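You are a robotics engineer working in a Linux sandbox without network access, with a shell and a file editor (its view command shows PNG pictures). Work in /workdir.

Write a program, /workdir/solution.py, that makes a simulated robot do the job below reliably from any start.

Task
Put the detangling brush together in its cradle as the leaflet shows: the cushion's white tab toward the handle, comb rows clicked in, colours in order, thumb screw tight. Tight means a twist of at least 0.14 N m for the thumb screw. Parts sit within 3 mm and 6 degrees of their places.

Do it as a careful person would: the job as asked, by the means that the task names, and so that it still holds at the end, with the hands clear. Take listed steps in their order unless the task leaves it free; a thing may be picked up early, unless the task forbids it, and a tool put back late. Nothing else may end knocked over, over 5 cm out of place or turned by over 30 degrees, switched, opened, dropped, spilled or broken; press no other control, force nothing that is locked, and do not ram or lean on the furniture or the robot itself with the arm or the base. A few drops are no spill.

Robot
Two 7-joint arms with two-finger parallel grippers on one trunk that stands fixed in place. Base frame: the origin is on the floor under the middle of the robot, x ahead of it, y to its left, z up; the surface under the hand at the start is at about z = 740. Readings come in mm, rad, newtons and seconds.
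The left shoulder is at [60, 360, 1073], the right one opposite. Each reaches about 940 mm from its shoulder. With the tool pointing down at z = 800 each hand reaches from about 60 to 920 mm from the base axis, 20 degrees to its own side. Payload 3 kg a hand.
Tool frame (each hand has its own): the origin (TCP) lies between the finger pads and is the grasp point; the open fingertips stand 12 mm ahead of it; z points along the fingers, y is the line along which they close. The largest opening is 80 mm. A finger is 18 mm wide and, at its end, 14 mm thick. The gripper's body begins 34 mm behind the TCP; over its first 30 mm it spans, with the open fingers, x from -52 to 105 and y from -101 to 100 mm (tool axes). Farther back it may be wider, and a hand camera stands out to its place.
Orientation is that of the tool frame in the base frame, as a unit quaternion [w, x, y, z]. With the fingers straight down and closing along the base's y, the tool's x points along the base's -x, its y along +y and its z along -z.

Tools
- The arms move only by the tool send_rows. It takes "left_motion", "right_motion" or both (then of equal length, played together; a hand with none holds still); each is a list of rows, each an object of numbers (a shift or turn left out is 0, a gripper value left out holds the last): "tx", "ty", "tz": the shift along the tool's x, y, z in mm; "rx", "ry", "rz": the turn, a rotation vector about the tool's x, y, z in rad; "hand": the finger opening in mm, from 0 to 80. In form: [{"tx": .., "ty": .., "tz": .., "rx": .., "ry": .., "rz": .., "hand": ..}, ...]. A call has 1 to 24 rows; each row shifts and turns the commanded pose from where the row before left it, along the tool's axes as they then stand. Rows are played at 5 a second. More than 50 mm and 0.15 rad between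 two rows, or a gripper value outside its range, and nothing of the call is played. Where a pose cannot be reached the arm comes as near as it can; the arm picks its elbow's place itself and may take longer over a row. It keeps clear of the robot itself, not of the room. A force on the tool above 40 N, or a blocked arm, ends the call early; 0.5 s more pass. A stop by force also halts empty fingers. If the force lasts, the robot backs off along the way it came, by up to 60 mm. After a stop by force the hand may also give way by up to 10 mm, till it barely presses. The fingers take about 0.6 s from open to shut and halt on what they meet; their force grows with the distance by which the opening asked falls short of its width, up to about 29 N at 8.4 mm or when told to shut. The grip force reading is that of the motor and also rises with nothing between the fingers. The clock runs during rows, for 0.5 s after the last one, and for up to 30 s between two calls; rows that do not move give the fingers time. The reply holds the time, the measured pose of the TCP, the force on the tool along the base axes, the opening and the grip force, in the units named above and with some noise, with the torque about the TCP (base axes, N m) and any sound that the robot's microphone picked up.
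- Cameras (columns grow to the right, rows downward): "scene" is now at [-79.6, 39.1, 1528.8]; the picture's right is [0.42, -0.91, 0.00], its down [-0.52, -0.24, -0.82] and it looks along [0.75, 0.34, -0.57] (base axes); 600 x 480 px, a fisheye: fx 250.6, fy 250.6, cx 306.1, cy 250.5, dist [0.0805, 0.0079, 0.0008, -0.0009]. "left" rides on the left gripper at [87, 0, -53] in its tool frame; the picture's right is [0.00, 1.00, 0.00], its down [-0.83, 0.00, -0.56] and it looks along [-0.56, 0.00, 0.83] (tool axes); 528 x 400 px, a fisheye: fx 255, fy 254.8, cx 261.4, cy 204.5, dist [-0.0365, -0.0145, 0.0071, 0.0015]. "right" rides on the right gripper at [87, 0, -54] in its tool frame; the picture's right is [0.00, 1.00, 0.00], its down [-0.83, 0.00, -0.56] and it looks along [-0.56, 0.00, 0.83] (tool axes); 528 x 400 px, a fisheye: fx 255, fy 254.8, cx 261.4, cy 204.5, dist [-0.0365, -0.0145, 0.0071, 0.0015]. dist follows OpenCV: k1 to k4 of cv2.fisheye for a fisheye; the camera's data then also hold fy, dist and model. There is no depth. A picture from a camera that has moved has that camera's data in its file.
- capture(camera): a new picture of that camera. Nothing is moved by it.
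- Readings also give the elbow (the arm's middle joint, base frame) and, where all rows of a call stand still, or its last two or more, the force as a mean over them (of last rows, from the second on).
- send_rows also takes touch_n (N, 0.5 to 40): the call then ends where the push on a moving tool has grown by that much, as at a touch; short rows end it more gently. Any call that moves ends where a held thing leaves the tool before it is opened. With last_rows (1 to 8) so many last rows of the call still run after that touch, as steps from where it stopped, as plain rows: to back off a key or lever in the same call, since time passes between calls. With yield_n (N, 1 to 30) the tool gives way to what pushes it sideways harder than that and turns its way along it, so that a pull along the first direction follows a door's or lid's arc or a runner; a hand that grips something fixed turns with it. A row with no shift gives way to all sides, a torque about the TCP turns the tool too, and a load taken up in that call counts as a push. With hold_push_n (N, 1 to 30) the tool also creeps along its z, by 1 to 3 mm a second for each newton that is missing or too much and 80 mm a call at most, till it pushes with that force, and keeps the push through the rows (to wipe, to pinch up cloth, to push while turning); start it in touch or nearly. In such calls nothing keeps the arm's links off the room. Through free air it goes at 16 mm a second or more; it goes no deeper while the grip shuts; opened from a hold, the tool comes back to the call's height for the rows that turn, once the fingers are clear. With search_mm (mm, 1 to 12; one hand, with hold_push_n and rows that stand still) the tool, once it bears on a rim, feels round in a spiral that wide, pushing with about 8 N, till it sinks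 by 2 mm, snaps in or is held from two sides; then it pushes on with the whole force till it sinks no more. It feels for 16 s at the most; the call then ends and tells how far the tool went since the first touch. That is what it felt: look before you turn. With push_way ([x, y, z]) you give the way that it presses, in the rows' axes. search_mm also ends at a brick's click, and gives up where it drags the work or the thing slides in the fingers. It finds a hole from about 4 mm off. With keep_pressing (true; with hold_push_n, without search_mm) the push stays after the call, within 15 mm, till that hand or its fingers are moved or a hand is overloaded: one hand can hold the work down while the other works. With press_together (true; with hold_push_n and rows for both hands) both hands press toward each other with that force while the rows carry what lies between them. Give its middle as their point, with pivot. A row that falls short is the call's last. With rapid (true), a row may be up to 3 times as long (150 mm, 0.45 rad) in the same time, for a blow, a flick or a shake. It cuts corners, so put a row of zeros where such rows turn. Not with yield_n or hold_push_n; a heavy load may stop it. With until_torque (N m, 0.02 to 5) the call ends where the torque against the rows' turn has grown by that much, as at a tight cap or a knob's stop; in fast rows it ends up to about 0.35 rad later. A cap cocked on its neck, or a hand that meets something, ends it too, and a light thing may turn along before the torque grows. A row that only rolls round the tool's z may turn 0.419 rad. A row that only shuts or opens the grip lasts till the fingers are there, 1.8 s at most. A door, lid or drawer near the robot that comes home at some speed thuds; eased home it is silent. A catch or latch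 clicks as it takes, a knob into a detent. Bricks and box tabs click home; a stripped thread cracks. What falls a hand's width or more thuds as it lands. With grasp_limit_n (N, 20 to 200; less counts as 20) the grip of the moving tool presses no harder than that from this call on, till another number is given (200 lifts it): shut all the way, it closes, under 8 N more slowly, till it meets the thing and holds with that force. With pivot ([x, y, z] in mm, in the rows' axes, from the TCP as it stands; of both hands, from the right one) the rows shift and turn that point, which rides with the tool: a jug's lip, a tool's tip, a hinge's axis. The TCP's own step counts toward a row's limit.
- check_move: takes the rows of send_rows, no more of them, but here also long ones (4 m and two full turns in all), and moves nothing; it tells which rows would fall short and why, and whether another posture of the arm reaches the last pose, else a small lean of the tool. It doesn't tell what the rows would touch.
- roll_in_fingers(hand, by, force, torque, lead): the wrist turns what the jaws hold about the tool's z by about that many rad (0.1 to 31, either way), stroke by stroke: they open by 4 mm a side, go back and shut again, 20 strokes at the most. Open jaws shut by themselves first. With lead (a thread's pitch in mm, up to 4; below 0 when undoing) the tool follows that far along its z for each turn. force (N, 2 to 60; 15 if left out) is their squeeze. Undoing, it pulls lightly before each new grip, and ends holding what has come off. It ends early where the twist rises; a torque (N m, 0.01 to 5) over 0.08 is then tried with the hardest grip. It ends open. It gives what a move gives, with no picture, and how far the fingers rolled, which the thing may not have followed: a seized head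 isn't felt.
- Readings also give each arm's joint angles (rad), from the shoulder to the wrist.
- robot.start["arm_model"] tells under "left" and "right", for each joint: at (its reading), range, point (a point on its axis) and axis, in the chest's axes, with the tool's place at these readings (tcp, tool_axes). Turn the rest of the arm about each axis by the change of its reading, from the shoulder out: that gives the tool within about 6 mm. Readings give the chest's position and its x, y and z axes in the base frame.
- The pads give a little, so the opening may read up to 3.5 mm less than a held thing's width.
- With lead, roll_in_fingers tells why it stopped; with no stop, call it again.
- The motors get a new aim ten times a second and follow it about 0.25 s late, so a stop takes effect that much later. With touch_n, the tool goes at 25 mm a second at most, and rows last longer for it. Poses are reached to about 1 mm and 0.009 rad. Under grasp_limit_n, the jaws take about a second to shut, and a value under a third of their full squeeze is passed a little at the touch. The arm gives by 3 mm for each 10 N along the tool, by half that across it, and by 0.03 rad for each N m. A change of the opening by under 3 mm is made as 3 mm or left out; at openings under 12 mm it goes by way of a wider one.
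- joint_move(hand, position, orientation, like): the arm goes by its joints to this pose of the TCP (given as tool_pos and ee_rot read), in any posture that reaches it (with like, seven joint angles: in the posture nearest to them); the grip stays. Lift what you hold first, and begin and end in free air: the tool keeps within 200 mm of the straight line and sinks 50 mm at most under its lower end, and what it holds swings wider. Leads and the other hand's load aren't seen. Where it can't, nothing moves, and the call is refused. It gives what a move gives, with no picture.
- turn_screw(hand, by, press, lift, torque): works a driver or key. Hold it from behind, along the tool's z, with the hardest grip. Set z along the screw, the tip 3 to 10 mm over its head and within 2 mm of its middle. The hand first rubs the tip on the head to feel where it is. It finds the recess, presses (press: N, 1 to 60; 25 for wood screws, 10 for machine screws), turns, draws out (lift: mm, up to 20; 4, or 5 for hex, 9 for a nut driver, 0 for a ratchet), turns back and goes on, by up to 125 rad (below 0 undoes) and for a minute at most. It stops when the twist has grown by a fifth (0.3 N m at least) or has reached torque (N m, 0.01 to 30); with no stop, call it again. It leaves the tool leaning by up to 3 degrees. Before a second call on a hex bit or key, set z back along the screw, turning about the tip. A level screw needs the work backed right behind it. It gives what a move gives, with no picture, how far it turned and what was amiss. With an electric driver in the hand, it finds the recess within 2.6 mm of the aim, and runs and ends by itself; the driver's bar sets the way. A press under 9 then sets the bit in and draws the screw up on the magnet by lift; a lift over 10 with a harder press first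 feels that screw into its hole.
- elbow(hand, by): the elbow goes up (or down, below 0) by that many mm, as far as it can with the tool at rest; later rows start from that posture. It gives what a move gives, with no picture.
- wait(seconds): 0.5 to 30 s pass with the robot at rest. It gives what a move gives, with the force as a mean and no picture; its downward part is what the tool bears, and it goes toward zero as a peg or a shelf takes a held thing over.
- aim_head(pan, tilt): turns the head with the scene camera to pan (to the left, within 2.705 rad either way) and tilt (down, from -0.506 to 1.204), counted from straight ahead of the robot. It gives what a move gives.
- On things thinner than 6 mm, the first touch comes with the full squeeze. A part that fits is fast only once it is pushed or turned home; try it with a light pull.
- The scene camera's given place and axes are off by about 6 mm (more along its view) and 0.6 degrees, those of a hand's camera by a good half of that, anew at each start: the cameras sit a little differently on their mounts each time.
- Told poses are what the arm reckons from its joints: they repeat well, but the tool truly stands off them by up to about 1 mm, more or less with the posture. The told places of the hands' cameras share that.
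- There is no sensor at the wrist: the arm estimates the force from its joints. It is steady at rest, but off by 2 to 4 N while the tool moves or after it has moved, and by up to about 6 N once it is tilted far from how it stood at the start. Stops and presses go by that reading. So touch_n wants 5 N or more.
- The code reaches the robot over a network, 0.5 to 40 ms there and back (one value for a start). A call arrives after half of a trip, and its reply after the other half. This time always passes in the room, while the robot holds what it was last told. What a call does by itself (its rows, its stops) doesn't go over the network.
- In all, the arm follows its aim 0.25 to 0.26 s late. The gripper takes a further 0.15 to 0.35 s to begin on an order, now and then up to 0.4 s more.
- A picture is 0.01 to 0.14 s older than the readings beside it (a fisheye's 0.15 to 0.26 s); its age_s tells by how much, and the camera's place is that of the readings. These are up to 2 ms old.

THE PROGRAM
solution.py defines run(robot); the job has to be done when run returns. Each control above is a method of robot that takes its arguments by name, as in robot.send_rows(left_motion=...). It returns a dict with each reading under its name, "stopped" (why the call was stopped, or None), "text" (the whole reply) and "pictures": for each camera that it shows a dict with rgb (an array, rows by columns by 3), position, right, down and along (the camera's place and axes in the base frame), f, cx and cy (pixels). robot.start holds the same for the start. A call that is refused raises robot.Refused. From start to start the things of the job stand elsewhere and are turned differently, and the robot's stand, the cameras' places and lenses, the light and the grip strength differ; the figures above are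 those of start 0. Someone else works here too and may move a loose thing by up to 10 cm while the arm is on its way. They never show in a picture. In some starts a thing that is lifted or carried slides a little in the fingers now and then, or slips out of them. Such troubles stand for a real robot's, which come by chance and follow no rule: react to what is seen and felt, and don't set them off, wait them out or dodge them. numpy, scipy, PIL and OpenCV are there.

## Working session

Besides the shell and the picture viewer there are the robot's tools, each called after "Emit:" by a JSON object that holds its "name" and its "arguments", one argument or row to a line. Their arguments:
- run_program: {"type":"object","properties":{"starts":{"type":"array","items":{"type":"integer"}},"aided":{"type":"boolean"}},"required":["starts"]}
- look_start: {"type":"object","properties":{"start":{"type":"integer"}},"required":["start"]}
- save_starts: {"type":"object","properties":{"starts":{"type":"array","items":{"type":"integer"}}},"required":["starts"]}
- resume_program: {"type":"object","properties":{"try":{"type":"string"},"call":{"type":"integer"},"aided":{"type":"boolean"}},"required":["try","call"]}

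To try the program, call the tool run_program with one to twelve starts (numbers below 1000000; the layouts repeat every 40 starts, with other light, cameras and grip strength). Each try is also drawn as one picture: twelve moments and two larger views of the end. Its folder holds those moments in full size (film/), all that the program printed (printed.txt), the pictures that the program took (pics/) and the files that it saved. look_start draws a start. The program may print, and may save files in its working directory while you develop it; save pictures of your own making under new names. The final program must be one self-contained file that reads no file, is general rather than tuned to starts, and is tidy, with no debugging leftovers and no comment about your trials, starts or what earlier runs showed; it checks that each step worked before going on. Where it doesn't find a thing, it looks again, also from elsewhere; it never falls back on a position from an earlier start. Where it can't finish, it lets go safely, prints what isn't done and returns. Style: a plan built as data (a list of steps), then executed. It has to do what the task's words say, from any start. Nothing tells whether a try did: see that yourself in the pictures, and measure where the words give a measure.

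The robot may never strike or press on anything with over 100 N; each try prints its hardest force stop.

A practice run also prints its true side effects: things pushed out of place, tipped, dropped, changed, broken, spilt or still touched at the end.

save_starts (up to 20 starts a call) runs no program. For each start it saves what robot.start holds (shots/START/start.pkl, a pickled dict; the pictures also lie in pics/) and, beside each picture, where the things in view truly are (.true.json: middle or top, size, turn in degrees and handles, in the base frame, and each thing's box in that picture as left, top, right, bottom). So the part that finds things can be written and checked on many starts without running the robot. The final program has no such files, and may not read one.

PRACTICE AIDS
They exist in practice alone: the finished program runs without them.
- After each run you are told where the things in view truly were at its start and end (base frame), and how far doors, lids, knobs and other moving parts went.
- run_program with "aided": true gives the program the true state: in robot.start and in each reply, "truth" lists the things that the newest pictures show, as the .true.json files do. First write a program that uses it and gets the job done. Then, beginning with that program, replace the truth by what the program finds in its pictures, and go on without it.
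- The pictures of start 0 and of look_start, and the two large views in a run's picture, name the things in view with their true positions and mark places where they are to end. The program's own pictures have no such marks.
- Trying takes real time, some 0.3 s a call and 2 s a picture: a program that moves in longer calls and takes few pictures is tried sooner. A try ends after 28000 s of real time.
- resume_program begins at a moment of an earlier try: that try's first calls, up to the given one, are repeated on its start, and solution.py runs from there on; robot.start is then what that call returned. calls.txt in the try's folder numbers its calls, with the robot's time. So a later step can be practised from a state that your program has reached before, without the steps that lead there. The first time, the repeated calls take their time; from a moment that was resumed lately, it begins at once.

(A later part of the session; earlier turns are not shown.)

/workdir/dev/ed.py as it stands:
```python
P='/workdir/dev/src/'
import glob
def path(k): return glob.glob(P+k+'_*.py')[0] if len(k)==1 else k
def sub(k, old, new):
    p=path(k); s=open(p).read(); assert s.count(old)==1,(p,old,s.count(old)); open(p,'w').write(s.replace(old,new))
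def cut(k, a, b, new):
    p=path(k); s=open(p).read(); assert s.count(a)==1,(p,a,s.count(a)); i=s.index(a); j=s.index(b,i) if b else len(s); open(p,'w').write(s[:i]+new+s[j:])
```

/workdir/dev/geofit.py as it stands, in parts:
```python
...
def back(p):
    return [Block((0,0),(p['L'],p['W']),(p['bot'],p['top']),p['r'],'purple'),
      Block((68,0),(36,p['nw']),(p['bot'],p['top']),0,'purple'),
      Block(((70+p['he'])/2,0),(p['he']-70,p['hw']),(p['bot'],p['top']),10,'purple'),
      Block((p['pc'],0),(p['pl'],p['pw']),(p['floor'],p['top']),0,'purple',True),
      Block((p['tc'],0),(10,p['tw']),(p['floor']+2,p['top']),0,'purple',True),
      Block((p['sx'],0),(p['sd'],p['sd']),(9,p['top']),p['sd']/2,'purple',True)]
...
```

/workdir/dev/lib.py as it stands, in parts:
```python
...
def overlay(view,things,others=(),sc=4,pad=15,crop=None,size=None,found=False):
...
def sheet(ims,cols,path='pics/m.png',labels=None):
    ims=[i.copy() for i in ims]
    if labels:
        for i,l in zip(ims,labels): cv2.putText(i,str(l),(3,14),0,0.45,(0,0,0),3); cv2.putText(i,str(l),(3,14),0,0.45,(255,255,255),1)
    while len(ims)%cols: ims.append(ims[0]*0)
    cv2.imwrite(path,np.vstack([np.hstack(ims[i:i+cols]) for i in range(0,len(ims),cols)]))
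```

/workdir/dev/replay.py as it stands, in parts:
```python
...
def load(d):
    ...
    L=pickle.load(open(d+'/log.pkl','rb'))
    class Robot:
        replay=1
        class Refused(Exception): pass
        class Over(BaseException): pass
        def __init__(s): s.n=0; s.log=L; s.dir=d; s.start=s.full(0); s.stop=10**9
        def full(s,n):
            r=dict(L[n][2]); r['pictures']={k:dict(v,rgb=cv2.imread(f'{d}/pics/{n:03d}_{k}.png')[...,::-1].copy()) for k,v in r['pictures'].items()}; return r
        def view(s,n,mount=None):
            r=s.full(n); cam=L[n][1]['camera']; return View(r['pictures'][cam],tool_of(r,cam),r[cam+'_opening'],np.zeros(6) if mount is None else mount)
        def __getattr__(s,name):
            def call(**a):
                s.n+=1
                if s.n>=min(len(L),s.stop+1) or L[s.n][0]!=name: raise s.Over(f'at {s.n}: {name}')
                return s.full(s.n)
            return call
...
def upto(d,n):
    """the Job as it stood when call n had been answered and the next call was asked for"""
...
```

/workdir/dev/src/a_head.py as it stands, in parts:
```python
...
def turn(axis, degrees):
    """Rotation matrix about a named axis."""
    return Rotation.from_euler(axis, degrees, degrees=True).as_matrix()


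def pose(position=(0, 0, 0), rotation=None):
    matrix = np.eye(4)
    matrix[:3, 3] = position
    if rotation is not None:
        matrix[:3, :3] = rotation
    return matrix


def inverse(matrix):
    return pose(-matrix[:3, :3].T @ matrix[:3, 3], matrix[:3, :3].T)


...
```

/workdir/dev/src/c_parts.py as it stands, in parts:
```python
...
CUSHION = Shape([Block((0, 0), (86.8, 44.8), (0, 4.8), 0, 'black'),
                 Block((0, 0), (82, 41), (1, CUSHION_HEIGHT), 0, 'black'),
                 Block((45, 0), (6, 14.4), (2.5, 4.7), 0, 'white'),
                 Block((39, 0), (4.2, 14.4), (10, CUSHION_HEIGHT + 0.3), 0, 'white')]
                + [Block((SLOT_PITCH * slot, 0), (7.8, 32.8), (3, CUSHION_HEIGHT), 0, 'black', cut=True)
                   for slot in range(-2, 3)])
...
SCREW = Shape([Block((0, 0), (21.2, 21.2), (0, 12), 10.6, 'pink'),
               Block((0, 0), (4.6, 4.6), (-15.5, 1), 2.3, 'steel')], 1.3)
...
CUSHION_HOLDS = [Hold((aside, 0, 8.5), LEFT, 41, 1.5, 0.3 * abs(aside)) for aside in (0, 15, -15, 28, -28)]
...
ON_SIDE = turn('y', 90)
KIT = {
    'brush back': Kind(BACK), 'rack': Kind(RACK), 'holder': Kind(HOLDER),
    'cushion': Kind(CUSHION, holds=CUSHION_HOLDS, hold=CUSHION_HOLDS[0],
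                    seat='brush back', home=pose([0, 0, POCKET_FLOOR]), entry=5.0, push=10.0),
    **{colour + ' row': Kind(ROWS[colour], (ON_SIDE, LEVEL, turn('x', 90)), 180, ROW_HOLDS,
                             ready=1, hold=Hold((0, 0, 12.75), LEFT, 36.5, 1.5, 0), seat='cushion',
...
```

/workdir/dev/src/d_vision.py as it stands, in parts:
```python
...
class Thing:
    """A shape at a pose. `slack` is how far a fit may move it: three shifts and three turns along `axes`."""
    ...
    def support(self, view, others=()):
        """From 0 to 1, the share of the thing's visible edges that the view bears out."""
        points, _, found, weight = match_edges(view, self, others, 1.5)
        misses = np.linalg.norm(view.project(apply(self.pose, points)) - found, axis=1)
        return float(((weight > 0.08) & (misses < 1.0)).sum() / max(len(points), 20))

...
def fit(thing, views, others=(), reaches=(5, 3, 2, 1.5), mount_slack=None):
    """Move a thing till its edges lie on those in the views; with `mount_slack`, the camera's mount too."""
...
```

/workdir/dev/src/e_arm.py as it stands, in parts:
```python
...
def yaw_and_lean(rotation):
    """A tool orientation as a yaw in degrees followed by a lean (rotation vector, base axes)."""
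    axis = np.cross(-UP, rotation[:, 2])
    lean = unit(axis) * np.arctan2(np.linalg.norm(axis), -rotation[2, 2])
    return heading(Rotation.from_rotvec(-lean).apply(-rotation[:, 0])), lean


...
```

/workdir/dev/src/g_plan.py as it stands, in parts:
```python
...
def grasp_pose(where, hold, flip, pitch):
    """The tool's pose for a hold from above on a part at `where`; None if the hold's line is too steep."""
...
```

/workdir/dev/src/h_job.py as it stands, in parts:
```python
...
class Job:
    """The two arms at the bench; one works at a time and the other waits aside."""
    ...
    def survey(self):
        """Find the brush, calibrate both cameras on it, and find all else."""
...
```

Emit:
{"name": "run_program", "arguments": {
  "starts": [0,1,2,3,4,6],
  "aided": true
}}

```text
start 0: the program ran to its end; ended at 1137 s after 582 calls; force stops 0; side effects: none; picture: runs/018_start0/film.png
truly, at the start (base frame, mm): brush cushion middle [453.0, 118.0, 746.0], turned -83.0 degrees; brush frame middle [675.0, 88.0, 744.0], turned -16.0 degrees; red comb row middle [778.0, -87.0, 744.0], turned -62.0 degrees; orange comb row middle [764.0, 174.0, 744.0], turned -84.0 degrees; yellow comb row middle [664.0, 177.0, 744.0], turned 69.0 degrees; green comb row middle [755.0, -263.0, 744.0], turned -103.0 degrees; blue comb row middle [663.0, -33.0, 744.0], turned -61.0 degrees; thumb screw middle [767.0, -190.0, 751.0], turned -171.0 degrees; hair towel middle [702.0, 339.0, 761.0], its own corners [[778.0, 415.0, 743.0], [710.0, 358.0, 743.0], [563.0, 393.0, 778.0], [666.0, 216.0, 746.0]], 28% lying open; brush back middle [591.0, -88.0, 755.0], turned -90.0 degrees; thumb nut middle [566.0, -372.0, 747.0], turned -90.0 degrees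; thumb nut middle [626.0, -372.0, 747.0], turned -90.0 degrees; crank middle [723.0, -364.0, 759.0], turned -5.0 degrees
truly, at the end (base frame, mm): brush cushion middle [590.0, -34.0, 763.0], turned -90.0 degrees; brush frame middle [590.0, -45.0, 766.0], turned -90.0 degrees; red comb row middle [590.0, 0.0, 777.0], turned -89.0 degrees; orange comb row middle [590.0, -16.0, 777.0], turned -89.0 degrees; yellow comb row middle [590.0, -32.0, 777.0], turned -90.0 degrees; green comb row middle [590.0, -48.0, 777.0], turned -90.0 degrees; blue comb row middle [591.0, -64.0, 777.0], turned -90.0 degrees; thumb screw middle [591.0, -96.0, 769.0], turned -95.0 degrees; thumb nut middle [566.0, -372.0, 747.0], turned -90.0 degrees; mill stand middle [631.0, -502.0, 810.0], turned -90.0 degrees; thumb nut middle [626.0, -372.0, 747.0], turned -90.0 degrees; coarse sieve middle [566.0, -652.0, 753.0], turned -90.0 degrees
.0 ['stopped in row 11 (right hand): TOUCH']
#448 t714 pick fit right w56 m5.0 lean 0 frame [ 421.  -160.8  744.1] r0/0  err [-0.   0.2  0.1] ttilt 0
   #455 pick -> op 55.0
   #460 sight: inhand [-0.03  0.72 -0.06] [-0.1  0.  -0.1] back [-0.9  -0.73] seat [0. 0.] home [591. -36.] z 775.6
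   #464 sight: inhand [ 0.28 -0.32  0.03] [ 0.2  0.  -0. ] back [0.08 0.3 ] seat [-0.  0.] home [590.7 -36. ] z 775.7
      #466 send_rows {'touch_n': 6.0} [590.9, -36.1, 780.8] F [0.8, 0.2, 1.6] op 55.0 ['stopped in row 10 (right hand): TOUCH']
      #467 send_rows {'hold_push_n': 10.0, 'search_mm': 3} [591.5, -36.2, 775.3] F [-0.1, -1.3, 5.6] op 55.0 ['the right tool went since the first touch: [0.2, 0.2, -0.2]']
   #471 check_fitted -> frame [590.2 -43.9 766.1] r0/0  err [-0.8  1.1  0.1] ttilt 0
   #479 inspect -> thumb screw [ 766.2 -188.6  750.5] r0/0 ov 0.68 sup 0.50 nv3 err [-0.8  1.4 -0.5] ttilt 90
#479 t767 pick shift right w21.2 m5.0 lean 0 thumb screw [ 766.2 -188.6  750.5] r0/0 ov 0.68 sup 0.50 nv3 err [-0.8  1.4 -0.5] ttilt 90
   #487 pick -> op 20.5
      #492 send_rows {'touch_n': 6.0} [421.0, -153.6, 755.2] F [-0.2, -0.7, 0.6] op 20.5 ['stopped in row 10 (right hand): TOUCH']
#494 t792 pick fit right w21.2 m5.0 lean 55 thumb screw [ 420.2 -161.3  750.5] r0/0  err [-2.8 -0.3 -0.5] ttilt 90
   #503 pick -> op 20.8
   #507 sight: inhand [ 0.04 -1.08  0.31] [-0.1 -0.3  0. ] back [0.45 0.26] seat [0.49 0.21] home [ 589.6 -104.5] z 787.5
   #511 sight: inhand [ 0.17 -0.23  0.18] [-0.   0.7 -0. ] back [-0.19 -0.69] seat [0. 0.] home [ 590.3 -104.4] z 787.8
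      #513 send_rows {'touch_n': 6.0} [590.8, -105.1, 787.2] F [-0.6, -0.7, 1.0] op 20.8 ['stopped in row 16 (right hand): TOUCH']
      #514 send_rows {'hold_push_n': 6.0} [591.1, -105.1, 786.8] F [-0.7, -0.5, 5.3] op 20.8 []
   #518 check_fitted -> thumb screw [590.1 -95.8 774.2] r2/40  err [-0.9  0.2  1.2] ttilt 0
#518 t824 tighten 
      #577 roll_in_fingers {'hand': 'right', 'by': 1.3962634015954636, 'force': 15, 'torque': 0.18, 'lead': 1.0} [590.1, -95.2, 786.1] F [-0.2, 0.0, 0.5] op 33.0 ['fingers rolled: 0.035', 'strokes: 2', 'stopped: the twist at the wrist rose to the torque asked for']
      #579 roll_in_fingers {'hand': 'right', 'by': 1.3962634015954636, 'force': 15, 'torque': 0.22, 'lead': 1.0} [590.0, -94.9, 786.4] F [-0.3, 1.5, -0.3] op 33.0 ['fingers rolled: 0.035', 'strokes: 2', 'stopped: the twist at the wrist rose to the torque asked for']
   #580 tighten -> tight
END calls 582 t 1137 cpu 85

start 1: the program ran to its end; ended at 1268 s after 841 calls; force stops 0; side effects: none; picture: runs/018_start1/film.png
truly, at the start (base frame, mm): brush cushion middle [576.0, -7.0, 746.0], turned -156.0 degrees; brush frame middle [798.0, 57.0, 744.0], turned 168.0 degrees; red comb row middle [721.0, -270.0, 745.0], turned -82.0 degrees; orange comb row middle [840.0, -385.0, 744.0], turned -100.0 degrees; yellow comb row middle [683.0, -11.0, 744.0], turned -141.0 degrees; green comb row middle [682.0, 66.0, 744.0], turned 122.0 degrees; blue comb row middle [604.0, -346.0, 744.0], turned -91.0 degrees; thumb screw middle [712.0, -117.0, 754.0], turned -157.0 degrees; thumb nut middle [616.0, -472.0, 747.0], turned -90.0 degrees; thumb nut middle [676.0, -472.0, 747.0], turned -90.0 degrees; hair towel middle [752.0, 239.0, 761.0],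 its own corners [[828.0, 315.0, 743.0], [760.0, 258.0, 743.0], [613.0, 293.0, 778.0], [716.0, 117.0, 746.0]], 28% lying open; mill stand middle [681.0, -602.0, 810.0], turned -90.0 degrees; crank middle [773.0, -463.0, 759.0], turned -5.0 degrees; brush back middle [641.0, -188.0, 755.0], turned -90.0 degrees; coarse sieve middle [616.0, -752.0, 753.0], turned -90.0 degrees; bridge bar middle [796.0, -602.0, 745.0], turned -87.0 degrees
truly, at the end (base frame, mm): brush cushion middle [642.0, -133.0, 763.0], turned -90.0 degrees; brush frame middle [643.0, -143.0, 766.0], turned -90.0 degrees; red comb row middle [642.0, -99.0, 777.0], turned -89.0 degrees; orange comb row middle [642.0, -115.0, 777.0], turned -89.0 degrees; yellow comb row middle [642.0, -131.0, 777.0], turned -90.0 degrees; green comb row middle [642.0, -147.0, 777.0], turned -90.0 degrees; blue comb row middle [642.0, -163.0, 777.0], turned -90.0 degrees; thumb screw middle [712.0, -117.0, 754.0], turned -157.0 degrees; thumb nut middle [616.0, -472.0, 747.0], turned -90.0 degrees; thumb nut middle [676.0, -472.0, 747.0], turned -90.0 degrees
3] ttilt 180
#804 t1210 pick shift right w21.2 m5.0 lean 0 thumb screw [ 711.6 -117.3  754.3] r1/0 ov 0.52 sup 0.49 nv1 err [-0.4 -0.3  0.3] ttilt 180
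   #807 pick -> REPLAN thumb screw [ 711.6 -117.6  754.3] r1/0 ov 0.54 sup 0.46 nv2 err [-0.4 -0.6  0.3] ttilt 180
#807 t1214 pick shift right w21.2 m5.0 lean 0 thumb screw [ 711.6 -117.6  754.3] r1/0 ov 0.54 sup 0.46 nv2 err [-0.4 -0.6  0.3] ttilt 180
   #810 pick -> REPLAN thumb screw [ 711.4 -117.7  754.3] r1/0 ov 0.56 sup 0.45 nv3 err [-0.6 -0.7  0.3] ttilt 180
#810 t1217 pick shift right w21.2 m5.0 lean 0 thumb screw [ 711.4 -117.7  754.3] r1/0 ov 0.56 sup 0.45 nv3 err [-0.6 -0.7  0.3] ttilt 180
   #813 pick -> REPLAN thumb screw [ 711.5 -117.9  754.3] r1/0 ov 0.58 sup 0.54 nv3 err [-0.5 -0.9  0.3] ttilt 180
#813 t1221 pick shift right w21.2 m5.0 lean 10 thumb screw [ 711.5 -117.9  754.3] r1/0 ov 0.58 sup 0.54 nv3 err [-0.5 -0.9  0.3] ttilt 180
   #819 pick -> REPLAN thumb screw [ 711.2 -117.5  754.3] r1/0 ov 0.53 sup 0.37 nv3 err [-0.8 -0.5  0.3] ttilt 180
#819 t1233 pick shift right w21.2 m5.0 lean 10 thumb screw [ 711.2 -117.5  754.3] r1/0 ov 0.53 sup 0.37 nv3 err [-0.8 -0.5  0.3] ttilt 180
   #822 pick -> REPLAN thumb screw [ 711.5 -117.4  754.3] r1/0 ov 0.52 sup 0.46 nv3 err [-0.5 -0.4  0.3] ttilt 180
#822 t1237 pick shift right w21.2 m5.0 lean 0 thumb screw [ 711.5 -117.4  754.3] r1/0 ov 0.52 sup 0.46 nv3 err [-0.5 -0.4  0.3] ttilt 180
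   #828 pick -> REPLAN thumb screw [ 711.8 -118.3  754.3] r1/0 ov 0.48 sup 0.38 nv1 err [-0.2 -1.3  0.3] ttilt 180
#828 t1248 pick shift right w21.2 m5.0 lean 0 thumb screw [ 711.8 -118.3  754.3] r1/0 ov 0.48 sup 0.38 nv1 err [-0.2 -1.3  0.3] ttilt 180
   #831 pick -> REPLAN thumb screw [ 711.3 -117.5  754.3] r1/0 ov 0.43 sup 0.39 nv1 err [-0.7 -0.5  0.3] ttilt 180
#831 t1251 pick shift right w21.2 m5.0 lean 0 thumb screw [ 711.3 -117.5  754.3] r1/0 ov 0.43 sup 0.39 nv1 err [-0.7 -0.5  0.3] ttilt 180
   #834 pick -> REPLAN thumb screw [ 711.4 -117.7  754.3] r1/0 ov 0.42 sup 0.43 nv1 err [-0.6 -0.7  0.3] ttilt 180
#834 t1255 pick shift right w21.2 m5.0 lean 0 thumb screw [ 711.4 -117.7  754.3] r1/0 ov 0.42 sup 0.43 nv1 err [-0.6 -0.7  0.3] ttilt 180
   #837 pick -> REPLAN thumb screw [ 711.4 -117.8  754.3] r1/0 ov 0.42 sup 0.37 nv2 err [-0.6 -0.8  0.3] ttilt 180
set the thumb screw in its hole: the thumb screw did not get to its place
#837 t1259 recover op 30.7 held False
Not done: set the thumb screw in its hole; tighten the thumb screw
END calls 841 t 1268 cpu 245

start 2: the program ran to its end; ended at 922 s after 597 calls; force stops 1, the hardest at 40 N; side effects: brush screw is still touched; picture: runs/018_start2/film.png
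truly, at the start (base frame, mm): brush cushion middle [471.0, 33.0, 746.0], turned 148.0 degrees; brush frame middle [647.0, 121.0, 744.0], turned -9.0 degrees; red comb row middle [587.0, -254.0, 744.0], turned 30.0 degrees; orange comb row middle [741.0, -251.0, 744.0], turned -175.0 degrees; yellow comb row middle [772.0, 148.0, 744.0], turned -171.0 degrees; green comb row middle [628.0, 127.0, 747.0], turned -147.0 degrees; blue comb row middle [659.0, -151.0, 744.0], turned -163.0 degrees; thumb screw middle [783.0, 1.0, 751.0], turned -97.0 degrees; thumb nut middle [566.0, -372.0, 747.0], turned -90.0 degrees; thumb nut middle [626.0, -372.0, 747.0], turned -90.0 degrees; hair towel middle [701.0, 339.0, 761.0], its own corners [[778.0, 415.0, 743.0], [710.0, 358.0, 743.0], [563.0, 393.0, 778.0], [666.0, 217.0, 746.0]], 28% lying open; brush back middle [591.0, -88.0, 755.0], turned -90.0 degrees; crank middle [723.0, -363.0, 759.0], turned -5.0 degrees; mill stand middle [631.0, -502.0, 810.0], turned -90.0 degrees; bridge bar middle [746.0, -502.0, 745.0], turned -87.0 degrees; leaflet middle [926.0, -33.0, 873.0], turned -90.0 degrees
truly, at the end (base frame, mm): brush cushion middle [591.0, -33.0, 763.0], turned -90.0 degrees; brush frame middle [591.0, -44.0, 766.0], turned -90.0 degrees; red comb row middle [591.0, 1.0, 777.0], turned -90.0 degrees; orange comb row middle [591.0, -15.0, 777.0], turned -90.0 degrees; yellow comb row middle [591.0, -31.0, 777.0], turned -90.0 degrees; green comb row middle [591.0, -47.0, 777.0], turned -91.0 degrees; blue comb row middle [591.0, -63.0, 777.0], turned -91.0 degrees; thumb screw middle [590.0, -96.0, 842.0], turned -99.0 degrees; brush back middle [591.0, -88.0, 755.0], turned -90.0 degrees; leaflet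 middle [926.0, -33.0, 873.0], turned -90.0 degrees; mill stand middle [631.0, -502.0, 810.0], turned -90.0 degrees
ht w56 m5.0 lean 0 frame [442.3 128.8 744.6] r0/0  err [-0.7 -1.2  0.6] ttilt 0
   #544 pick -> op 55.0
   #549 sight: inhand [ 0.26 -0.4  -0.07] [-0.3  0.   0.1] back [ 0.27 -0.49] seat [0. 0.] home [590.8 -36.7] z 776.8
   #553 sight: inhand [-0.33 -0.02  0.27] [0.2 0.1 0.1] back [-0.06  0.11] seat [0. 0.] home [590.6 -36.2] z 777.1
      #556 send_rows {'hold_push_n': 10.0} [591.1, -35.6, 776.7] F [-2.3, -1.2, 9.9] op 55.0 ['stops so far: 1, the hardest at 40 N']
   #560 check_fitted -> frame [591.1 -44.3 766.5] r0/0  err [ 0.1 -0.3  0.5] ttilt 0
   #568 inspect -> thumb screw [783.8   0.4 751. ] r0/0 ov 0.57 sup 0.58 nv3 err [ 0.8 -0.6 -0. ] ttilt 90
#568 t875 pick shift right w27.5 m5.0 lean 10 thumb screw [783.8   0.4 751. ] r0/0 ov 0.57 sup 0.58 nv3 err [ 0.8 -0.6 -0. ] ttilt 90
   #576 pick -> op 26.6
      #581 send_rows {'touch_n': 6.0} [421.4, -161.1, 759.2] F [-0.8, 0.9, 2.7] op 26.6 ['stops so far: 1, the hardest at 40 N', 'stopped in row 10 (right hand): TOUCH']
#583 t902 pick fit right w21.2 m5.0 lean 55 thumb screw [ 421.2 -161.6  751. ] r0/0  err [ 2.2 -0.6 -0. ] ttilt 90
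   #592 pick -> op 20.8
set the thumb screw in its hole: the thumb screw is not in the fingers as it was taken
#596 t921 recover op 20.8 held True
Traceback (most recent call last):
  File "solution.py", line 1519, in run
    action(job, *arguments)
    ~~~~~~^^^^^^^^^^^^^^^^^
  File "solution.py", line 1462, in fit_part
    self.insert() if move.purpose == 'fit' else self.put_down(move.goal)
    ~~~~~~~~~~~^^
  File "solution.py", line 1427, in insert
    tool = self.sight_seat()
  File "solution.py", line 1576, in _sight2
    g = j.held.grasp; b = j.bench.back.pose; r = _sight(j); d = pose_step(j.held.grasp @ inverse(g))
                                                 ~~~~~~^^^
  File "solution.py", line 1416, in sight_seat
    raise Stopped(f'the {part.name} is not in the fingers as it was taken')
<run_path>.Stopped: the thumb screw is not in the fingers as it was taken

During handling of the above exception, another exception occurred:

Traceback (most recent call last):
  File "solution.py", line 1589, in run
    try: _run(_R)
         ~~~~^^^^
  File "solution.py", line 1523, in run
    job.recover()
    ~~~~~~~~~~~^^
  File "solution.py", line 1564, in g
    r = f(self, *a, **k)
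  File "solution.py", line 1496, in recover
    self.put_down(move.goal)
                  ^^^^^^^^^
AttributeError: 'NoneType' object has no attribute 'goal'
END calls 597 t 922 cpu 110

start 3: the program ran to its end; ended at 1380 s after 743 calls; force stops 0; side effects: none; picture: runs/018_start3/film.png
truly, at the start (base frame, mm): brush cushion middle [671.0, 39.0, 746.0], turned 80.0 degrees; brush frame middle [785.0, 58.0, 744.0], turned 10.0 degrees; red comb row middle [823.0, -224.0, 744.0], turned 123.0 degrees; orange comb row middle [715.0, -323.0, 744.0], turned 87.0 degrees; yellow comb row middle [520.0, 64.0, 744.0], turned 76.0 degrees; green comb row middle [590.0, 90.0, 744.0], turned 129.0 degrees; blue comb row middle [499.0, -30.0, 744.0], turned 104.0 degrees; thumb screw middle [770.0, -144.0, 755.0], turned -102.0 degrees; hair towel middle [752.0, 289.0, 761.0], its own corners [[828.0, 365.0, 743.0], [760.0, 308.0, 743.0], [613.0, 343.0, 778.0], [716.0, 167.0, 746.0]], 28% lying open; thumb nut middle [616.0, -422.0, 747.0], turned -90.0 degrees; thumb nut middle [676.0, -422.0, 747.0], turned -90.0 degrees; mill stand middle [681.0, -552.0, 810.0], turned -90.0 degrees; brush back middle [641.0, -138.0, 755.0], turned -90.0 degrees; crank middle [773.0, -413.0, 759.0], turned -5.0 degrees; mini blender base middle [789.0, 497.0, 782.0], turned -90.0 degrees
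truly, at the end (base frame, mm): brush cushion middle [640.0, -83.0, 763.0], turned -90.0 degrees; brush frame middle [641.0, -93.0, 766.0], turned -90.0 degrees; red comb row middle [640.0, -49.0, 777.0], turned -90.0 degrees; orange comb row middle [640.0, -65.0, 777.0], turned -90.0 degrees; yellow comb row middle [640.0, -81.0, 777.0], turned -89.0 degrees; green comb row middle [640.0, -97.0, 777.0], turned -89.0 degrees; blue comb row middle [641.0, -113.0, 777.0], turned -90.0 degrees; thumb screw middle [641.0, -145.0, 769.0], turned -99.0 degrees; thumb nut middle [616.0, -422.0, 747.0], turned -90.0 degrees; thumb nut middle [676.0, -422.0, 747.0], turned -90.0 degrees
.8] z 776.3
      #618 send_rows {'hold_push_n': 10.0} [642.3, -85.5, 776.2] F [-2.2, 0.2, 8.1] op 54.8 []
   #622 check_fitted -> frame [641.4 -92.7 766.3] r0/0  err [0.4 1.3 0.3] ttilt 0
   #630 inspect -> thumb screw [ 769.3 -142.5  754.9] r0/3 ov 0.73 sup 0.71 nv3 err [-0.7  1.5 -0.1] ttilt 90
#630 t977 pick shift right w21.2 m5.0 lean 20 thumb screw [ 769.3 -142.5  754.9] r0/3 ov 0.73 sup 0.71 nv3 err [-0.7  1.5 -0.1] ttilt 90
   #633 pick -> REPLAN thumb screw [ 771.  -134.1  750.7] r0/0 ov 0.57 sup 0.47 nv3 err [ 1.   9.9 -4.3] ttilt 90
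set the thumb screw in its hole: there is no room to take the thumb screw
#633 t981 recover op 31.6 held False
   #640 inspect -> thumb screw [ 769.1 -142.8  755.2] r0/2 ov 0.72 sup 0.71 nv3 err [-0.9  1.2  0.2] ttilt 90
#640 t993 pick shift right w21.2 m5.0 lean 10 thumb screw [ 769.1 -142.8  755.2] r0/2 ov 0.72 sup 0.71 nv3 err [-0.9  1.2  0.2] ttilt 90
   #643 pick -> REPLAN thumb screw [ 770.2 -140.6  753.6] r0/4 ov 0.75 sup 0.73 nv3 err [ 0.2  3.4 -1.4] ttilt 90
#643 t997 pick shift right w21.2 m5.0 lean 10 thumb screw [ 770.2 -140.6  753.6] r0/4 ov 0.75 sup 0.73 nv3 err [ 0.2  3.4 -1.4] ttilt 90
   #650 pick -> op 20.3
#657 t1022 pick fit right w21.2 m5.0 lean 55 thumb screw [ 471.5 -210.1  750.7] r0/0  err [-2.5  1.9 -0.3] ttilt 90
   #666 pick -> op 20.6
   #670 sight: inhand [-0.05  0.67  0.9 ] [ 0.1  1.9 -0. ] back [0.51 0.83] seat [ 0.52 -0.54] home [ 641.  -152.6] z 789.0
   #674 sight: inhand [ 0.55 -0.5  -0.02] [-0.1 -0.2  0. ] back [-0.2  -0.32] seat [1.01 0.02] home [ 641.3 -152.9] z 788.9
      #676 send_rows {'touch_n': 6.0} [641.3, -152.6, 790.7] F [-1.6, 1.1, -2.7] op 20.3 ['stopped in row 16 (right hand): TOUCH']
      #677 send_rows {'hold_push_n': 6.0} [641.9, -153.9, 788.7] F [-3.6, -1.0, 5.1] op 20.6 []
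   #681 check_fitted -> thumb screw [ 641.4 -144.6  774.5] r2/40  err [0.4 0.4 1.5] ttilt 0
#681 t1055 tighten 
      #738 roll_in_fingers {'hand': 'right', 'by': 1.3962634015954636, 'force': 15, 'torque': 0.18, 'lead': 1.0} [641.1, -145.8, 786.0] F [0.2, 0.9, -2.1] op 33.1 ['fingers rolled: 1.065', 'strokes: 3', 'stopped: the twist at the wrist rose to the torque asked for']
      #740 roll_in_fingers {'hand': 'right', 'by': 1.3962634015954636, 'force': 15, 'torque': 0.22, 'lead': 1.0} [641.1, -144.8, 785.5] F [-0.2, -1.0, -3.6] op 33.1 ['fingers rolled: 0.035', 'strokes: 2', 'stopped: the twist at the wrist rose to the torque asked for']
   #741 tighten -> tight
END calls 743 t 1380 cpu 125

start 4: the program ran to its end; ended at 1163 s after 619 calls; force stops 0; side effects: none; picture: runs/018_start4/film.png
truly, at the start (base frame, mm): brush cushion middle [416.0, -30.0, 746.0], turned -177.0 degrees; brush frame middle [700.0, 158.0, 744.0], turned 2.0 degrees; red comb row middle [724.0, -268.0, 744.0], turned 172.0 degrees; orange comb row middle [623.0, -282.0, 744.0], turned 139.0 degrees; yellow comb row middle [580.0, 102.0, 744.0], turned -17.0 degrees; green comb row middle [737.0, 79.0, 744.0], turned -30.0 degrees; blue comb row middle [454.0, 143.0, 744.0], turned 42.0 degrees; thumb screw middle [777.0, -52.0, 751.0], turned 10.0 degrees; thumb nut middle [566.0, -372.0, 747.0], turned -90.0 degrees; thumb nut middle [626.0, -372.0, 747.0], turned -90.0 degrees; brush back middle [591.0, -88.0, 755.0], turned -90.0 degrees; hair towel middle [701.0, 339.0, 761.0], its own corners [[778.0, 415.0, 743.0], [710.0, 358.0, 743.0], [563.0, 393.0, 778.0], [666.0, 217.0, 746.0]], 28% lying open; crank middle [723.0, -363.0, 759.0], turned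 -5.0 degrees; mill stand middle [631.0, -502.0, 810.0], turned -90.0 degrees; bridge bar middle [746.0, -502.0, 745.0], turned -87.0 degrees; mini blender base middle [739.0, 547.0, 782.0], turned -90.0 degrees
truly, at the end (base frame, mm): brush cushion middle [591.0, -33.0, 763.0], turned -90.0 degrees; brush frame middle [592.0, -43.0, 766.0], turned -90.0 degrees; red comb row middle [591.0, 1.0, 777.0], turned -90.0 degrees; orange comb row middle [591.0, -15.0, 777.0], turned -89.0 degrees; yellow comb row middle [591.0, -31.0, 777.0], turned -89.0 degrees; green comb row middle [591.0, -47.0, 777.0], turned -89.0 degrees; blue comb row middle [591.0, -63.0, 777.0], turned -90.0 degrees; thumb screw middle [591.0, -95.0, 769.0], turned -108.0 degrees; thumb nut middle [566.0, -372.0, 747.0], turned -90.0 degrees; mill stand middle [631.0, -502.0, 810.0], turned -90.0 degrees; thumb nut middle [626.0, -372.0, 747.0], turned -90.0 degrees; coarse sieve middle [566.0, -652.0, 753.0], turned -90.0 degrees
sh_n': 24.0} [592.2, -62.7, 783.1] F [-5.5, -4.0, 24.1] op 36.0 ['heard: snap']
   #466 check_fitted -> blue row [591.5 -63.5 776.5] r1/0  err [-0.5 -0.5 -0.5] ttilt 0
   #477 inspect -> frame [700.1 157.8 744.3] r0/0 ov 0.78 sup 0.73 nv3 err [ 0.1 -0.2  0.3] ttilt 0
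#477 t728 pick fit left w56 m5.0 lean 0 frame [700.1 157.8 744.3] r0/0 ov 0.78 sup 0.73 nv3 err [ 0.1 -0.2  0.3] ttilt 0
   #486 pick -> op 54.8
   #491 sight: inhand [-1.14  0.32  0.26] [ 0.3 -0.2 -0.4] back [0.1  0.07] seat [-0.42  0.52] home [592.  -34.8] z 776.3
   #495 sight: inhand [-0.25 -0.01  0.46] [0.2 0.3 0.2] back [0.02 0.36] seat [ 0. -0.] home [591.5 -34.7] z 776.7
      #498 send_rows {'hold_push_n': 10.0} [591.5, -35.1, 776.1] F [-2.2, 0.1, 10.0] op 54.8 []
   #502 check_fitted -> frame [591.4 -43.6 766.3] r0/0  err [ 0.4 -0.6  0.3] ttilt 0
set the thumb screw in its hole: the hand fell short of its pose
#505 t777 recover op 79.9 held False
   #514 inspect -> thumb screw [777.3 -52.  750.7] r0/0 ov 0.80 sup 0.68 nv2 err [ 0.3  0.  -0.3] ttilt 90
#514 t786 pick shift right w21.2 m5.0 lean 0 thumb screw [777.3 -52.  750.7] r0/0 ov 0.80 sup 0.68 nv2 err [ 0.3  0.  -0.3] ttilt 90
   #523 pick -> op 20.8
      #528 send_rows {'touch_n': 6.0} [418.1, -153.9, 755.6] F [0.4, -1.0, 1.0] op 20.8 ['stopped in row 10 (right hand): TOUCH']
#530 t814 pick fit right w21.2 m5.0 lean 55 thumb screw [ 421.3 -161.   750.7] r0/0  err [-0.7 -1.  -0.3] ttilt 90
   #540 pick -> op 20.8
   #544 sight: inhand [-0.01  0.26 -0.18] [-0.1  0.2  0. ] back [0.98 0.84] seat [ 0.33 -0.71] home [ 591.6 -102.8] z 788.3
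   #548 sight: inhand [0.47 0.31 0.21] [-0.1 -0.5  0. ] back [-0.26  0.07] seat [0.5  0.78] home [ 591.3 -102.5] z 788.5
      #551 send_rows {'hold_push_n': 6.0} [591.5, -103.2, 787.5] F [0.5, -0.6, 4.8] op 20.8 []
   #555 check_fitted -> thumb screw [592.  -94.6 774.5] r2/40  err [1.  0.4 1.5] ttilt 0
#555 t850 tighten 
      #614 roll_in_fingers {'hand': 'right', 'by': 1.3962634015954636, 'force': 15, 'torque': 0.18, 'lead': 1.0} [591.2, -95.3, 786.4] F [0.2, -1.2, 1.9] op 33.0 ['fingers rolled: 0.035', 'strokes: 2', 'stopped: the twist at the wrist rose to the torque asked for']
      #616 roll_in_fingers {'hand': 'right', 'by': 1.3962634015954636, 'force': 15, 'torque': 0.22, 'lead': 1.0} [591.1, -95.3, 786.3] F [-0.3, -1.1, 1.0] op 33.7 ['fingers rolled: 0.035', 'strokes: 2', 'stopped: the twist at the wrist rose to the torque asked for']
   #617 tighten -> tight
END calls 619 t 1163 cpu 81

start 6: the program ran to its end; ended at 355 s after 240 calls; force stops 0; side effects: none; picture: runs/018_start6/film.png
truly, at the start (base frame, mm): brush cushion middle [539.0, 93.0, 746.0], turned 2.0 degrees; brush frame middle [783.0, 93.0, 744.0], turned -2.0 degrees; red comb row middle [849.0, -317.0, 744.0], turned -100.0 degrees; orange comb row middle [657.0, -364.0, 744.0], turned 104.0 degrees; yellow comb row middle [659.0, 65.0, 744.0], turned -102.0 degrees; green comb row middle [562.0, -101.0, 744.0], turned 162.0 degrees; blue comb row middle [721.0, -27.0, 745.0], turned 173.0 degrees; thumb screw middle [731.0, -172.0, 751.0], turned -105.0 degrees; thumb nut middle [616.0, -422.0, 747.0], turned -90.0 degrees; thumb nut middle [676.0, -422.0, 747.0], turned -90.0 degrees; hair towel middle [752.0, 289.0, 761.0], its own corners [[828.0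, 365.0, 743.0], [760.0, 308.0, 743.0], [613.0, 343.0, 778.0], [716.0, 167.0, 746.0]], 28% lying open; brush back middle [641.0, -138.0, 755.0], turned -90.0 degrees; crank middle [773.0, -413.0, 759.0], turned -5.0 degrees; mill stand middle [681.0, -552.0, 810.0], turned -90.0 degrees; mini blender base middle [789.0, 497.0, 782.0], turned -90.0 degrees; bridge bar middle [796.0, -552.0, 745.0], turned -87.0 degrees
truly, at the end (base frame, mm): brush cushion middle [641.0, -86.0, 766.0], turned -90.0 degrees; brush frame middle [783.0, 93.0, 744.0], turned -2.0 degrees; red comb row middle [849.0, -317.0, 744.0], turned -100.0 degrees; orange comb row middle [657.0, -364.0, 744.0], turned 104.0 degrees; yellow comb row middle [659.0, 65.0, 744.0], turned -102.0 degrees; green comb row middle [562.0, -101.0, 744.0], turned 162.0 degrees; blue comb row middle [721.0, -27.0, 745.0], turned 173.0 degrees; thumb screw middle [731.0, -172.0, 751.0], turned -105.0 degrees; thumb nut middle [616.0, -422.0, 747.0], turned -90.0 degrees; thumb nut middle [676.0, -422.0, 747.0], turned -90.0 degrees
[3.82 0.11 3.67] [-0.4 -2.1  0.5] back [ 0.24 -0.22] seat [0. 0.] home [640.8 -86.1] z 779.5
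   #172 sight: inhand [0.2 0.7 0.3] [ 0.3  0.1 -0.8] back [-0.12  0.12] seat [-0.  0.] home [641.2 -86.2] z 779.8
      #174 send_rows {'touch_n': 6.0} [640.8, -86.2, 781.8] F [-1.7, 0.2, 2.1] op 38.1 ['stopped in row 12 (right hand): TOUCH']
      #175 send_rows {'hold_push_n': 10.0} [641.4, -85.5, 781.4] F [-2.5, 1.6, 8.5] op 38.1 []
put the cushion in, tab toward the handle: the cushion does not sit in its place
#179 t271 recover op 49.0 held False
   #186 inspect -> cushion [641.  -86.7 766.1] r0/3 ov 0.86 sup 0.93 nv2 err [ 0.  -0.7  1.1] ttilt 3
#186 t281 pick fit right w41 m5.0 lean 0 cushion [641.  -86.7 766.1] r0/3 ov 0.86 sup 0.93 nv2 err [ 0.  -0.7  1.1] ttilt 3
   #193 pick -> op 38.1
   #197 sight: inhand [2.78 0.14 1.87] [ 0.1 -1.1 -0.7] back [ 0.94 -0.32] seat [0. 0.] home [641.9 -86. ] z 778.2
   #201 sight: inhand [ 0.25  0.28 -0.04] [ 0.2 -0.   0. ] back [-0.53  0.33] seat [0. 0.] home [641.6 -85.9] z 778.1
      #203 send_rows {'touch_n': 6.0} [642.4, -85.4, 780.8] F [-0.3, 0.9, 0.7] op 38.1 ['stopped in row 11 (right hand): TOUCH']
      #204 send_rows {'hold_push_n': 10.0} [641.9, -84.2, 776.8] F [-1.9, 2.2, 7.9] op 38.1 []
put the cushion in, tab toward the handle: the cushion does not sit in its place
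#208 t310 recover op 49.0 held False
   #215 inspect -> cushion [640.8 -85.8 764.3] r0/1 ov 0.85 sup 0.78 nv2 err [-1.2 -0.8  1.3] ttilt 0
#215 t320 pick fit right w41 m5.0 lean 1 cushion [640.8 -85.8 764.3] r0/1 ov 0.85 sup 0.78 nv2 err [-1.2 -0.8  1.3] ttilt 0
   #222 pick -> op 38.1
   #226 sight: inhand [3.27 0.9  3.42] [-0.1 -1.7 -0.7] back [-0.37 -0.24] seat [0. 0.] home [641.5 -85.9] z 779.8
   #230 sight: inhand [ 0.36 -0.43  0.58] [-0.1 -0.1  0. ] back [-0.18  0.32] seat [ 0. -0.] home [641.  -85.9] z 780.4
      #232 send_rows {'touch_n': 6.0} [640.8, -85.7, 781.9] F [-1.3, 2.5, 2.4] op 38.1 ['stopped in row 11 (right hand): TOUCH']
      #233 send_rows {'hold_push_n': 10.0} [640.9, -85.3, 781.4] F [-3.2, 1.9, 9.4] op 38.1 []
put the cushion in, tab toward the handle: the cushion does not sit in its place
#237 t350 recover op 49.0 held False
Not done: put the cushion in, tab toward the handle; click the red comb row in; click the orange comb row in; click the yellow comb row in; click the green comb row in; click the blue comb row in; lay the frame on; set the thumb screw in its hole; tighten the thumb screw
END calls 240 t 355 cpu 61
```

```bash
cd /workdir; ls runs/018_start6; cat > /tmp/d.py <<'E'
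from replay import *
def mounts(R):
    import re
    t=open(R.dir+'/printed.txt').read(); return t
J,R=upto('018_start6',169)
M=J.arms[0].mount; print(M)
pickle.dump((M,J.bench.back.pose),open('/tmp/m6.pkl','wb'))
v=R.view(168,M) if R.log[168][0]=='capture' else None
print([ (i,R.log[i][0]) for i in range(160,175)])
E
grep -v "TOUCH" runs/018_start6/printed.txt | sed -n '9,30p' | cut -c1-200
```

```text
calls.txt
film
film.png
log.pkl
pics
printed.txt
solution.py
     thumb screw [ 730.9 -170.8  750.8] r0/0 ov 0.58 sup 0.56 nv3 err [-0.1  1.2 -0.2] ttilt 90
   #71 inspect -> cushion [538.6  94.3 746.5] r0/0 ov 0.92 sup 0.91 nv2 err [-0.4  1.3  0.5] ttilt 0
#71 t116 pick fit right w41 m5.0 lean 0 cushion [538.6  94.3 746.5] r0/0 ov 0.92 sup 0.91 nv2 err [-0.4  1.3  0.5] ttilt 0
   #81 pick -> op 38.1
   #85 sight: inhand [ 1.97 -0.36  1.41] [-0.3 -1.3  0.1] back [ 0.67 -0.07] seat [0. 0.] home [641.2 -83.9] z 777.5
   #89 sight: inhand [0.11 0.21 0.09] [ 0.1 -0.1 -0.3] back [-0.22  0.59] seat [0. 0.] home [641.1 -83.4] z 777.6
      #92 send_rows {'hold_push_n': 10.0} [641.6, -83.9, 780.3] F [-2.7, -0.7, 9.8] op 38.1 []
put the cushion in, tab toward the handle: the cushion did not go home
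#92 t153 recover op 38.1 held True
#99 t164 pick fit right w41 m5.0 lean 0 cushion [ 471.1 -211.6  746.6] r0/0  err [0.1 2.4 0.6] ttilt 0
   #106 pick -> op 38.1
   #110 sight: inhand [ 2.57 -0.53  1.55] [-0.2 -1.4  0.1] back [ 0.3  -0.31] seat [0. 0.] home [641.5 -84.1] z 777.6
   #114 sight: inhand [-0.03  0.34  0.33] [ 0.4  0.  -0.7] back [-0.11  0.59] seat [0. 0.] home [641.6 -83.5] z 778.0
      #117 send_rows {'hold_push_n': 10.0} [642.5, -82.7, 776.1] F [-0.5, 1.4, 9.2] op 38.1 []
put the cushion in, tab toward the handle: the cushion does not sit in its place
#121 t191 recover op 49.0 held False
   #128 inspect -> cushion [641.4 -85.4 763.9] r0/1 ov 0.86 sup 0.84 nv2 err [-0.6 -0.4  0.9] ttilt 0
#128 t201 pick fit right w41 m5.0 lean 1 cushion [641.4 -85.4 763.9] r0/1 ov 0.86 sup 0.84 nv2 err [-0.6 -0.4  0.9] ttilt 0
   #135 pick -> op 38.1
   #139 sight: inhand [2.38 0.96 1.96] [-0.1 -1.1 -0.4] back [-0.82 -1.14] seat [0. 0.] home [641.2 -84.6] z 777.9
   #143 sight: inhand [ 0.13 -0.28 -0.35] [-0.  -0.1 -0.1] back [0.12 0.25] seat [0. 0.] home [641.1 -84.5] z 777.6
      #146 send_rows {'hold_push_n': 10.0} [641.2, -83.0, 776.3] F [-2.4, 1.6, 7.9] op 38.1 []
```

```bash
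cd /workdir; cat >> dev/replay.py <<'E'
def mounts_of(d):
    """quick: calibrate only"""
    import types
    R=load(d); J=Job(R); J.bench.take_stock=lambda v:None; J.survey(); return J,R
E
cat > /tmp/d.py <<'E'
from replay import *
ims=[]
J,R=mounts_of('018_start6'); M=J.arms[0].mount; print(M)
g=inverse(pose())@grasp_pose(pose(),CUSHION_HOLDS[0],1,0)
for n in (85,):
  v=R.view(n,M)
  for flip in (1,-1):
    g=grasp_pose(pose(),CUSHION_HOLDS[0],flip,0)
    t=Thing(CUSHION,v.tool@inverse(g),[2,2,2,.02,.1,.02],v.tool[:3,:3])
    if t.pose[1,0]>0: continue
    ims.append(overlay(v,[t],size=(560,420),crop=(110,120,410,345)))
    fit(t,[v],[],(8,5,3,2,1.5)); ims.append(overlay(v,[t],size=(560,420),crop=(110,120,410,345))); print(t.support(v))
J,R=mounts_of('018_start2'); M=J.arms[0].mount
v=R.view(596,M); w=pose([0,0,0],turn('z',90)@ON_SIDE)
for flip in (1,-1):
    tool=grasp_pose(w,KIT['thumb screw'].hold,flip,55)
    if abs(yaw_and_lean(tool[:3,:3])[0]-90)>40: continue
    g=inverse(w)@tool
    t=Thing(SCREW,v.tool@inverse(g),[2,2,2,.02,.1,.02],v.tool[:3,:3])
    ims.append(overlay(v,[t],size=(560,420),crop=(190,230,330,335)))
    fit(t,[v],[],(8,5,3,2,1.5)); ims.append(overlay(v,[t],size=(560,420),crop=(190,230,330,335))); print(t.support(v))
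sheet(ims,2)
E
cd dev; python /tmp/d.py 2>&1 | tail; cd ..; cp dev/pics/m.png pics/m.png 2>/dev/null
```

```text
Traceback (most recent call last):
  File "/tmp/d.py", line 1, in <module>
    from replay import *
ModuleNotFoundError: No module named 'replay'
```

```bash
cd /workdir; export PYTHONPATH=/workdir/dev OMP_NUM_THREADS=1; python /tmp/d.py 2>&1 | tail
```

```text
Traceback (most recent call last):
  File "/tmp/d.py", line 1, in <module>
    from replay import *
  File "/workdir/dev/replay.py", line 3, in <module>
    from lib import *
  File "/workdir/dev/lib.py", line 3, in <module>
    import numpy as np, cv2
ModuleNotFoundError: No module named 'cv2'
```

View /workdir/pics/m.png

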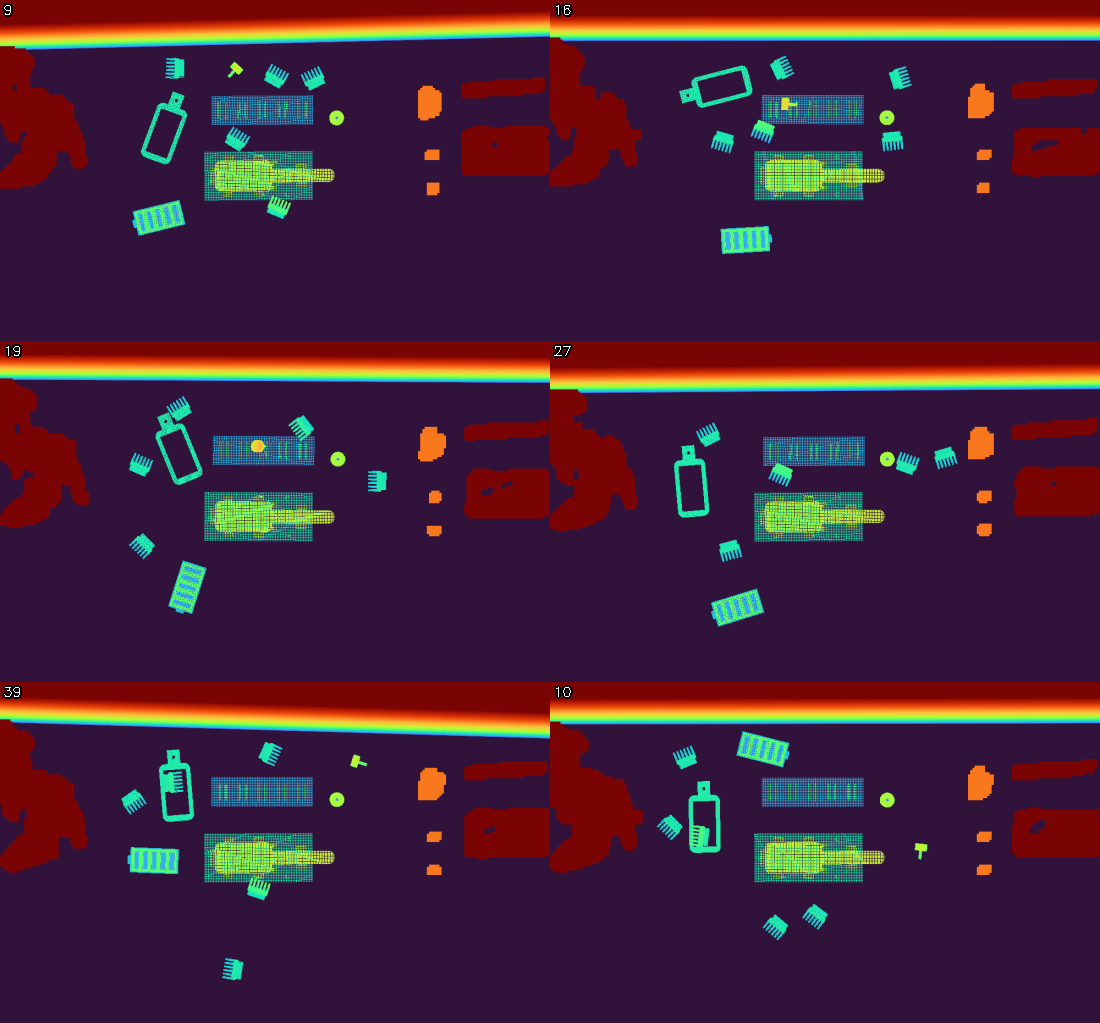

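```bash
cd /workdir; cat > py <<'E'
#!/bin/bash
cd /workdir; OMP_NUM_THREADS=1 PYTHONPATH=/workdir/dev:$PYTHONPATH exec python "$@"
E
chmod +x py; ./py /tmp/d.py 2>&1 | tail
```

```text
  File "/workdir/dev/src/e_arm.py", line 118, in look
    picture = self.robot.capture(camera=self.name)['pictures'][self.name]
              ~~~~~~~~~~~~~~~~~~^^^^^^^^^^^^^^^^^^
  File "/workdir/dev/replay.py", line 21, in call
    return s.full(s.n)
           ~~~~~~^^^^^
  File "/workdir/dev/replay.py", line 14, in full
    r=dict(L[n][2]); r['pictures']={k:dict(v,rgb=cv2.imread(f'{d}/pics/{n:03d}_{k}.png')[...,::-1].copy()) for k,v in r['pictures'].items()}; return r
                                                 ~~~~~~~~~~~~~~~~~~~~~~~~~~~~~~~~~~~~~~~^^^^^^^^^^
TypeError: 'NoneType' object is not subscriptable
```

```bash
cd /workdir; ls runs/018_start6/pics | grep png | head -12 | tr '\n' ' '; ls runs/018_start6/pics | wc -l; ./py - <<'E'
import pickle
L=pickle.load(open('runs/018_start6/log.pkl','rb')); print([i for i,l in enumerate(L) if l[0]=='capture'][:12], sum(l[0]=='capture' for l in L))
E
```

```text
000_left.png 000_right.png 000_scene.png 001_right.png 002_left.png 009_left.png 014_left.png 017_left.png 021_left.png 024_left.png 028_left.png 031_left.png 108
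[1, 2, 8, 12, 15, 18, 21, 24, 27, 30, 37, 41] 51
```

```bash
cd /workdir; sed -n '1,16p' runs/018_start6/calls.txt | tr '\n' ';'; wc -l runs/018_start6/calls.txt; ./py - <<'E'
from ed import *
sub('dev/replay.py',"cv2.imread(f'{d}/pics/{n:03d}_{k}.png')","cv2.imread(files[n] if n else f'{d}/pics/000_{k}.png')")
sub('dev/replay.py',"    class Robot:","    files=dict(zip([i for i,l in enumerate(L) if l[0]=='capture'],sorted((f for f in glob.glob(d+'/pics/*.png') if '/000_' not in f),key=lambda f:int(os.path.basename(f).split('_')[0]))))\n    class Robot:")
E
./py /tmp/d.py 2>&1 | tail
```

```text
1 0.1 s capture;2 0.1 s capture;3 2.9 s send_rows;4 4.6 s send_rows;5 5.3 s send_rows;6 7.0 s send_rows;7 8.0 s send_rows;8 8.0 s capture;9 8.8 s send_rows;10 10.2 s send_rows;11 11.1 s send_rows;12 11.1 s capture;13 13.2 s send_rows;14 14.2 s send_rows;15 14.2 s capture;16 17.3 s send_rows;240 runs/018_start6/calls.txt
Traceback (most recent call last):
  File "/tmp/d.py", line 6, in <module>
    v=R.view(n,M)
  File "/workdir/dev/replay.py", line 17, in view
    r=s.full(n); cam=L[n][1]['camera']; return View(r['pictures'][cam],tool_of(r,cam),r[cam+'_opening'],np.zeros(6) if mount is None else mount)
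                                                                       ~~~~~~~^^^^^^^
  File "/workdir/dev/lib.py", line 8, in tool_of
    q=read[h+'_ee_rot']; return pose(read[h+'_tool_pos'],Rotation.from_quat([q[1],q[2],q[3],q[0]]).as_matrix())
      ~~~~^^^^^^^^^^^^^
KeyError: 'right_ee_rot'
```

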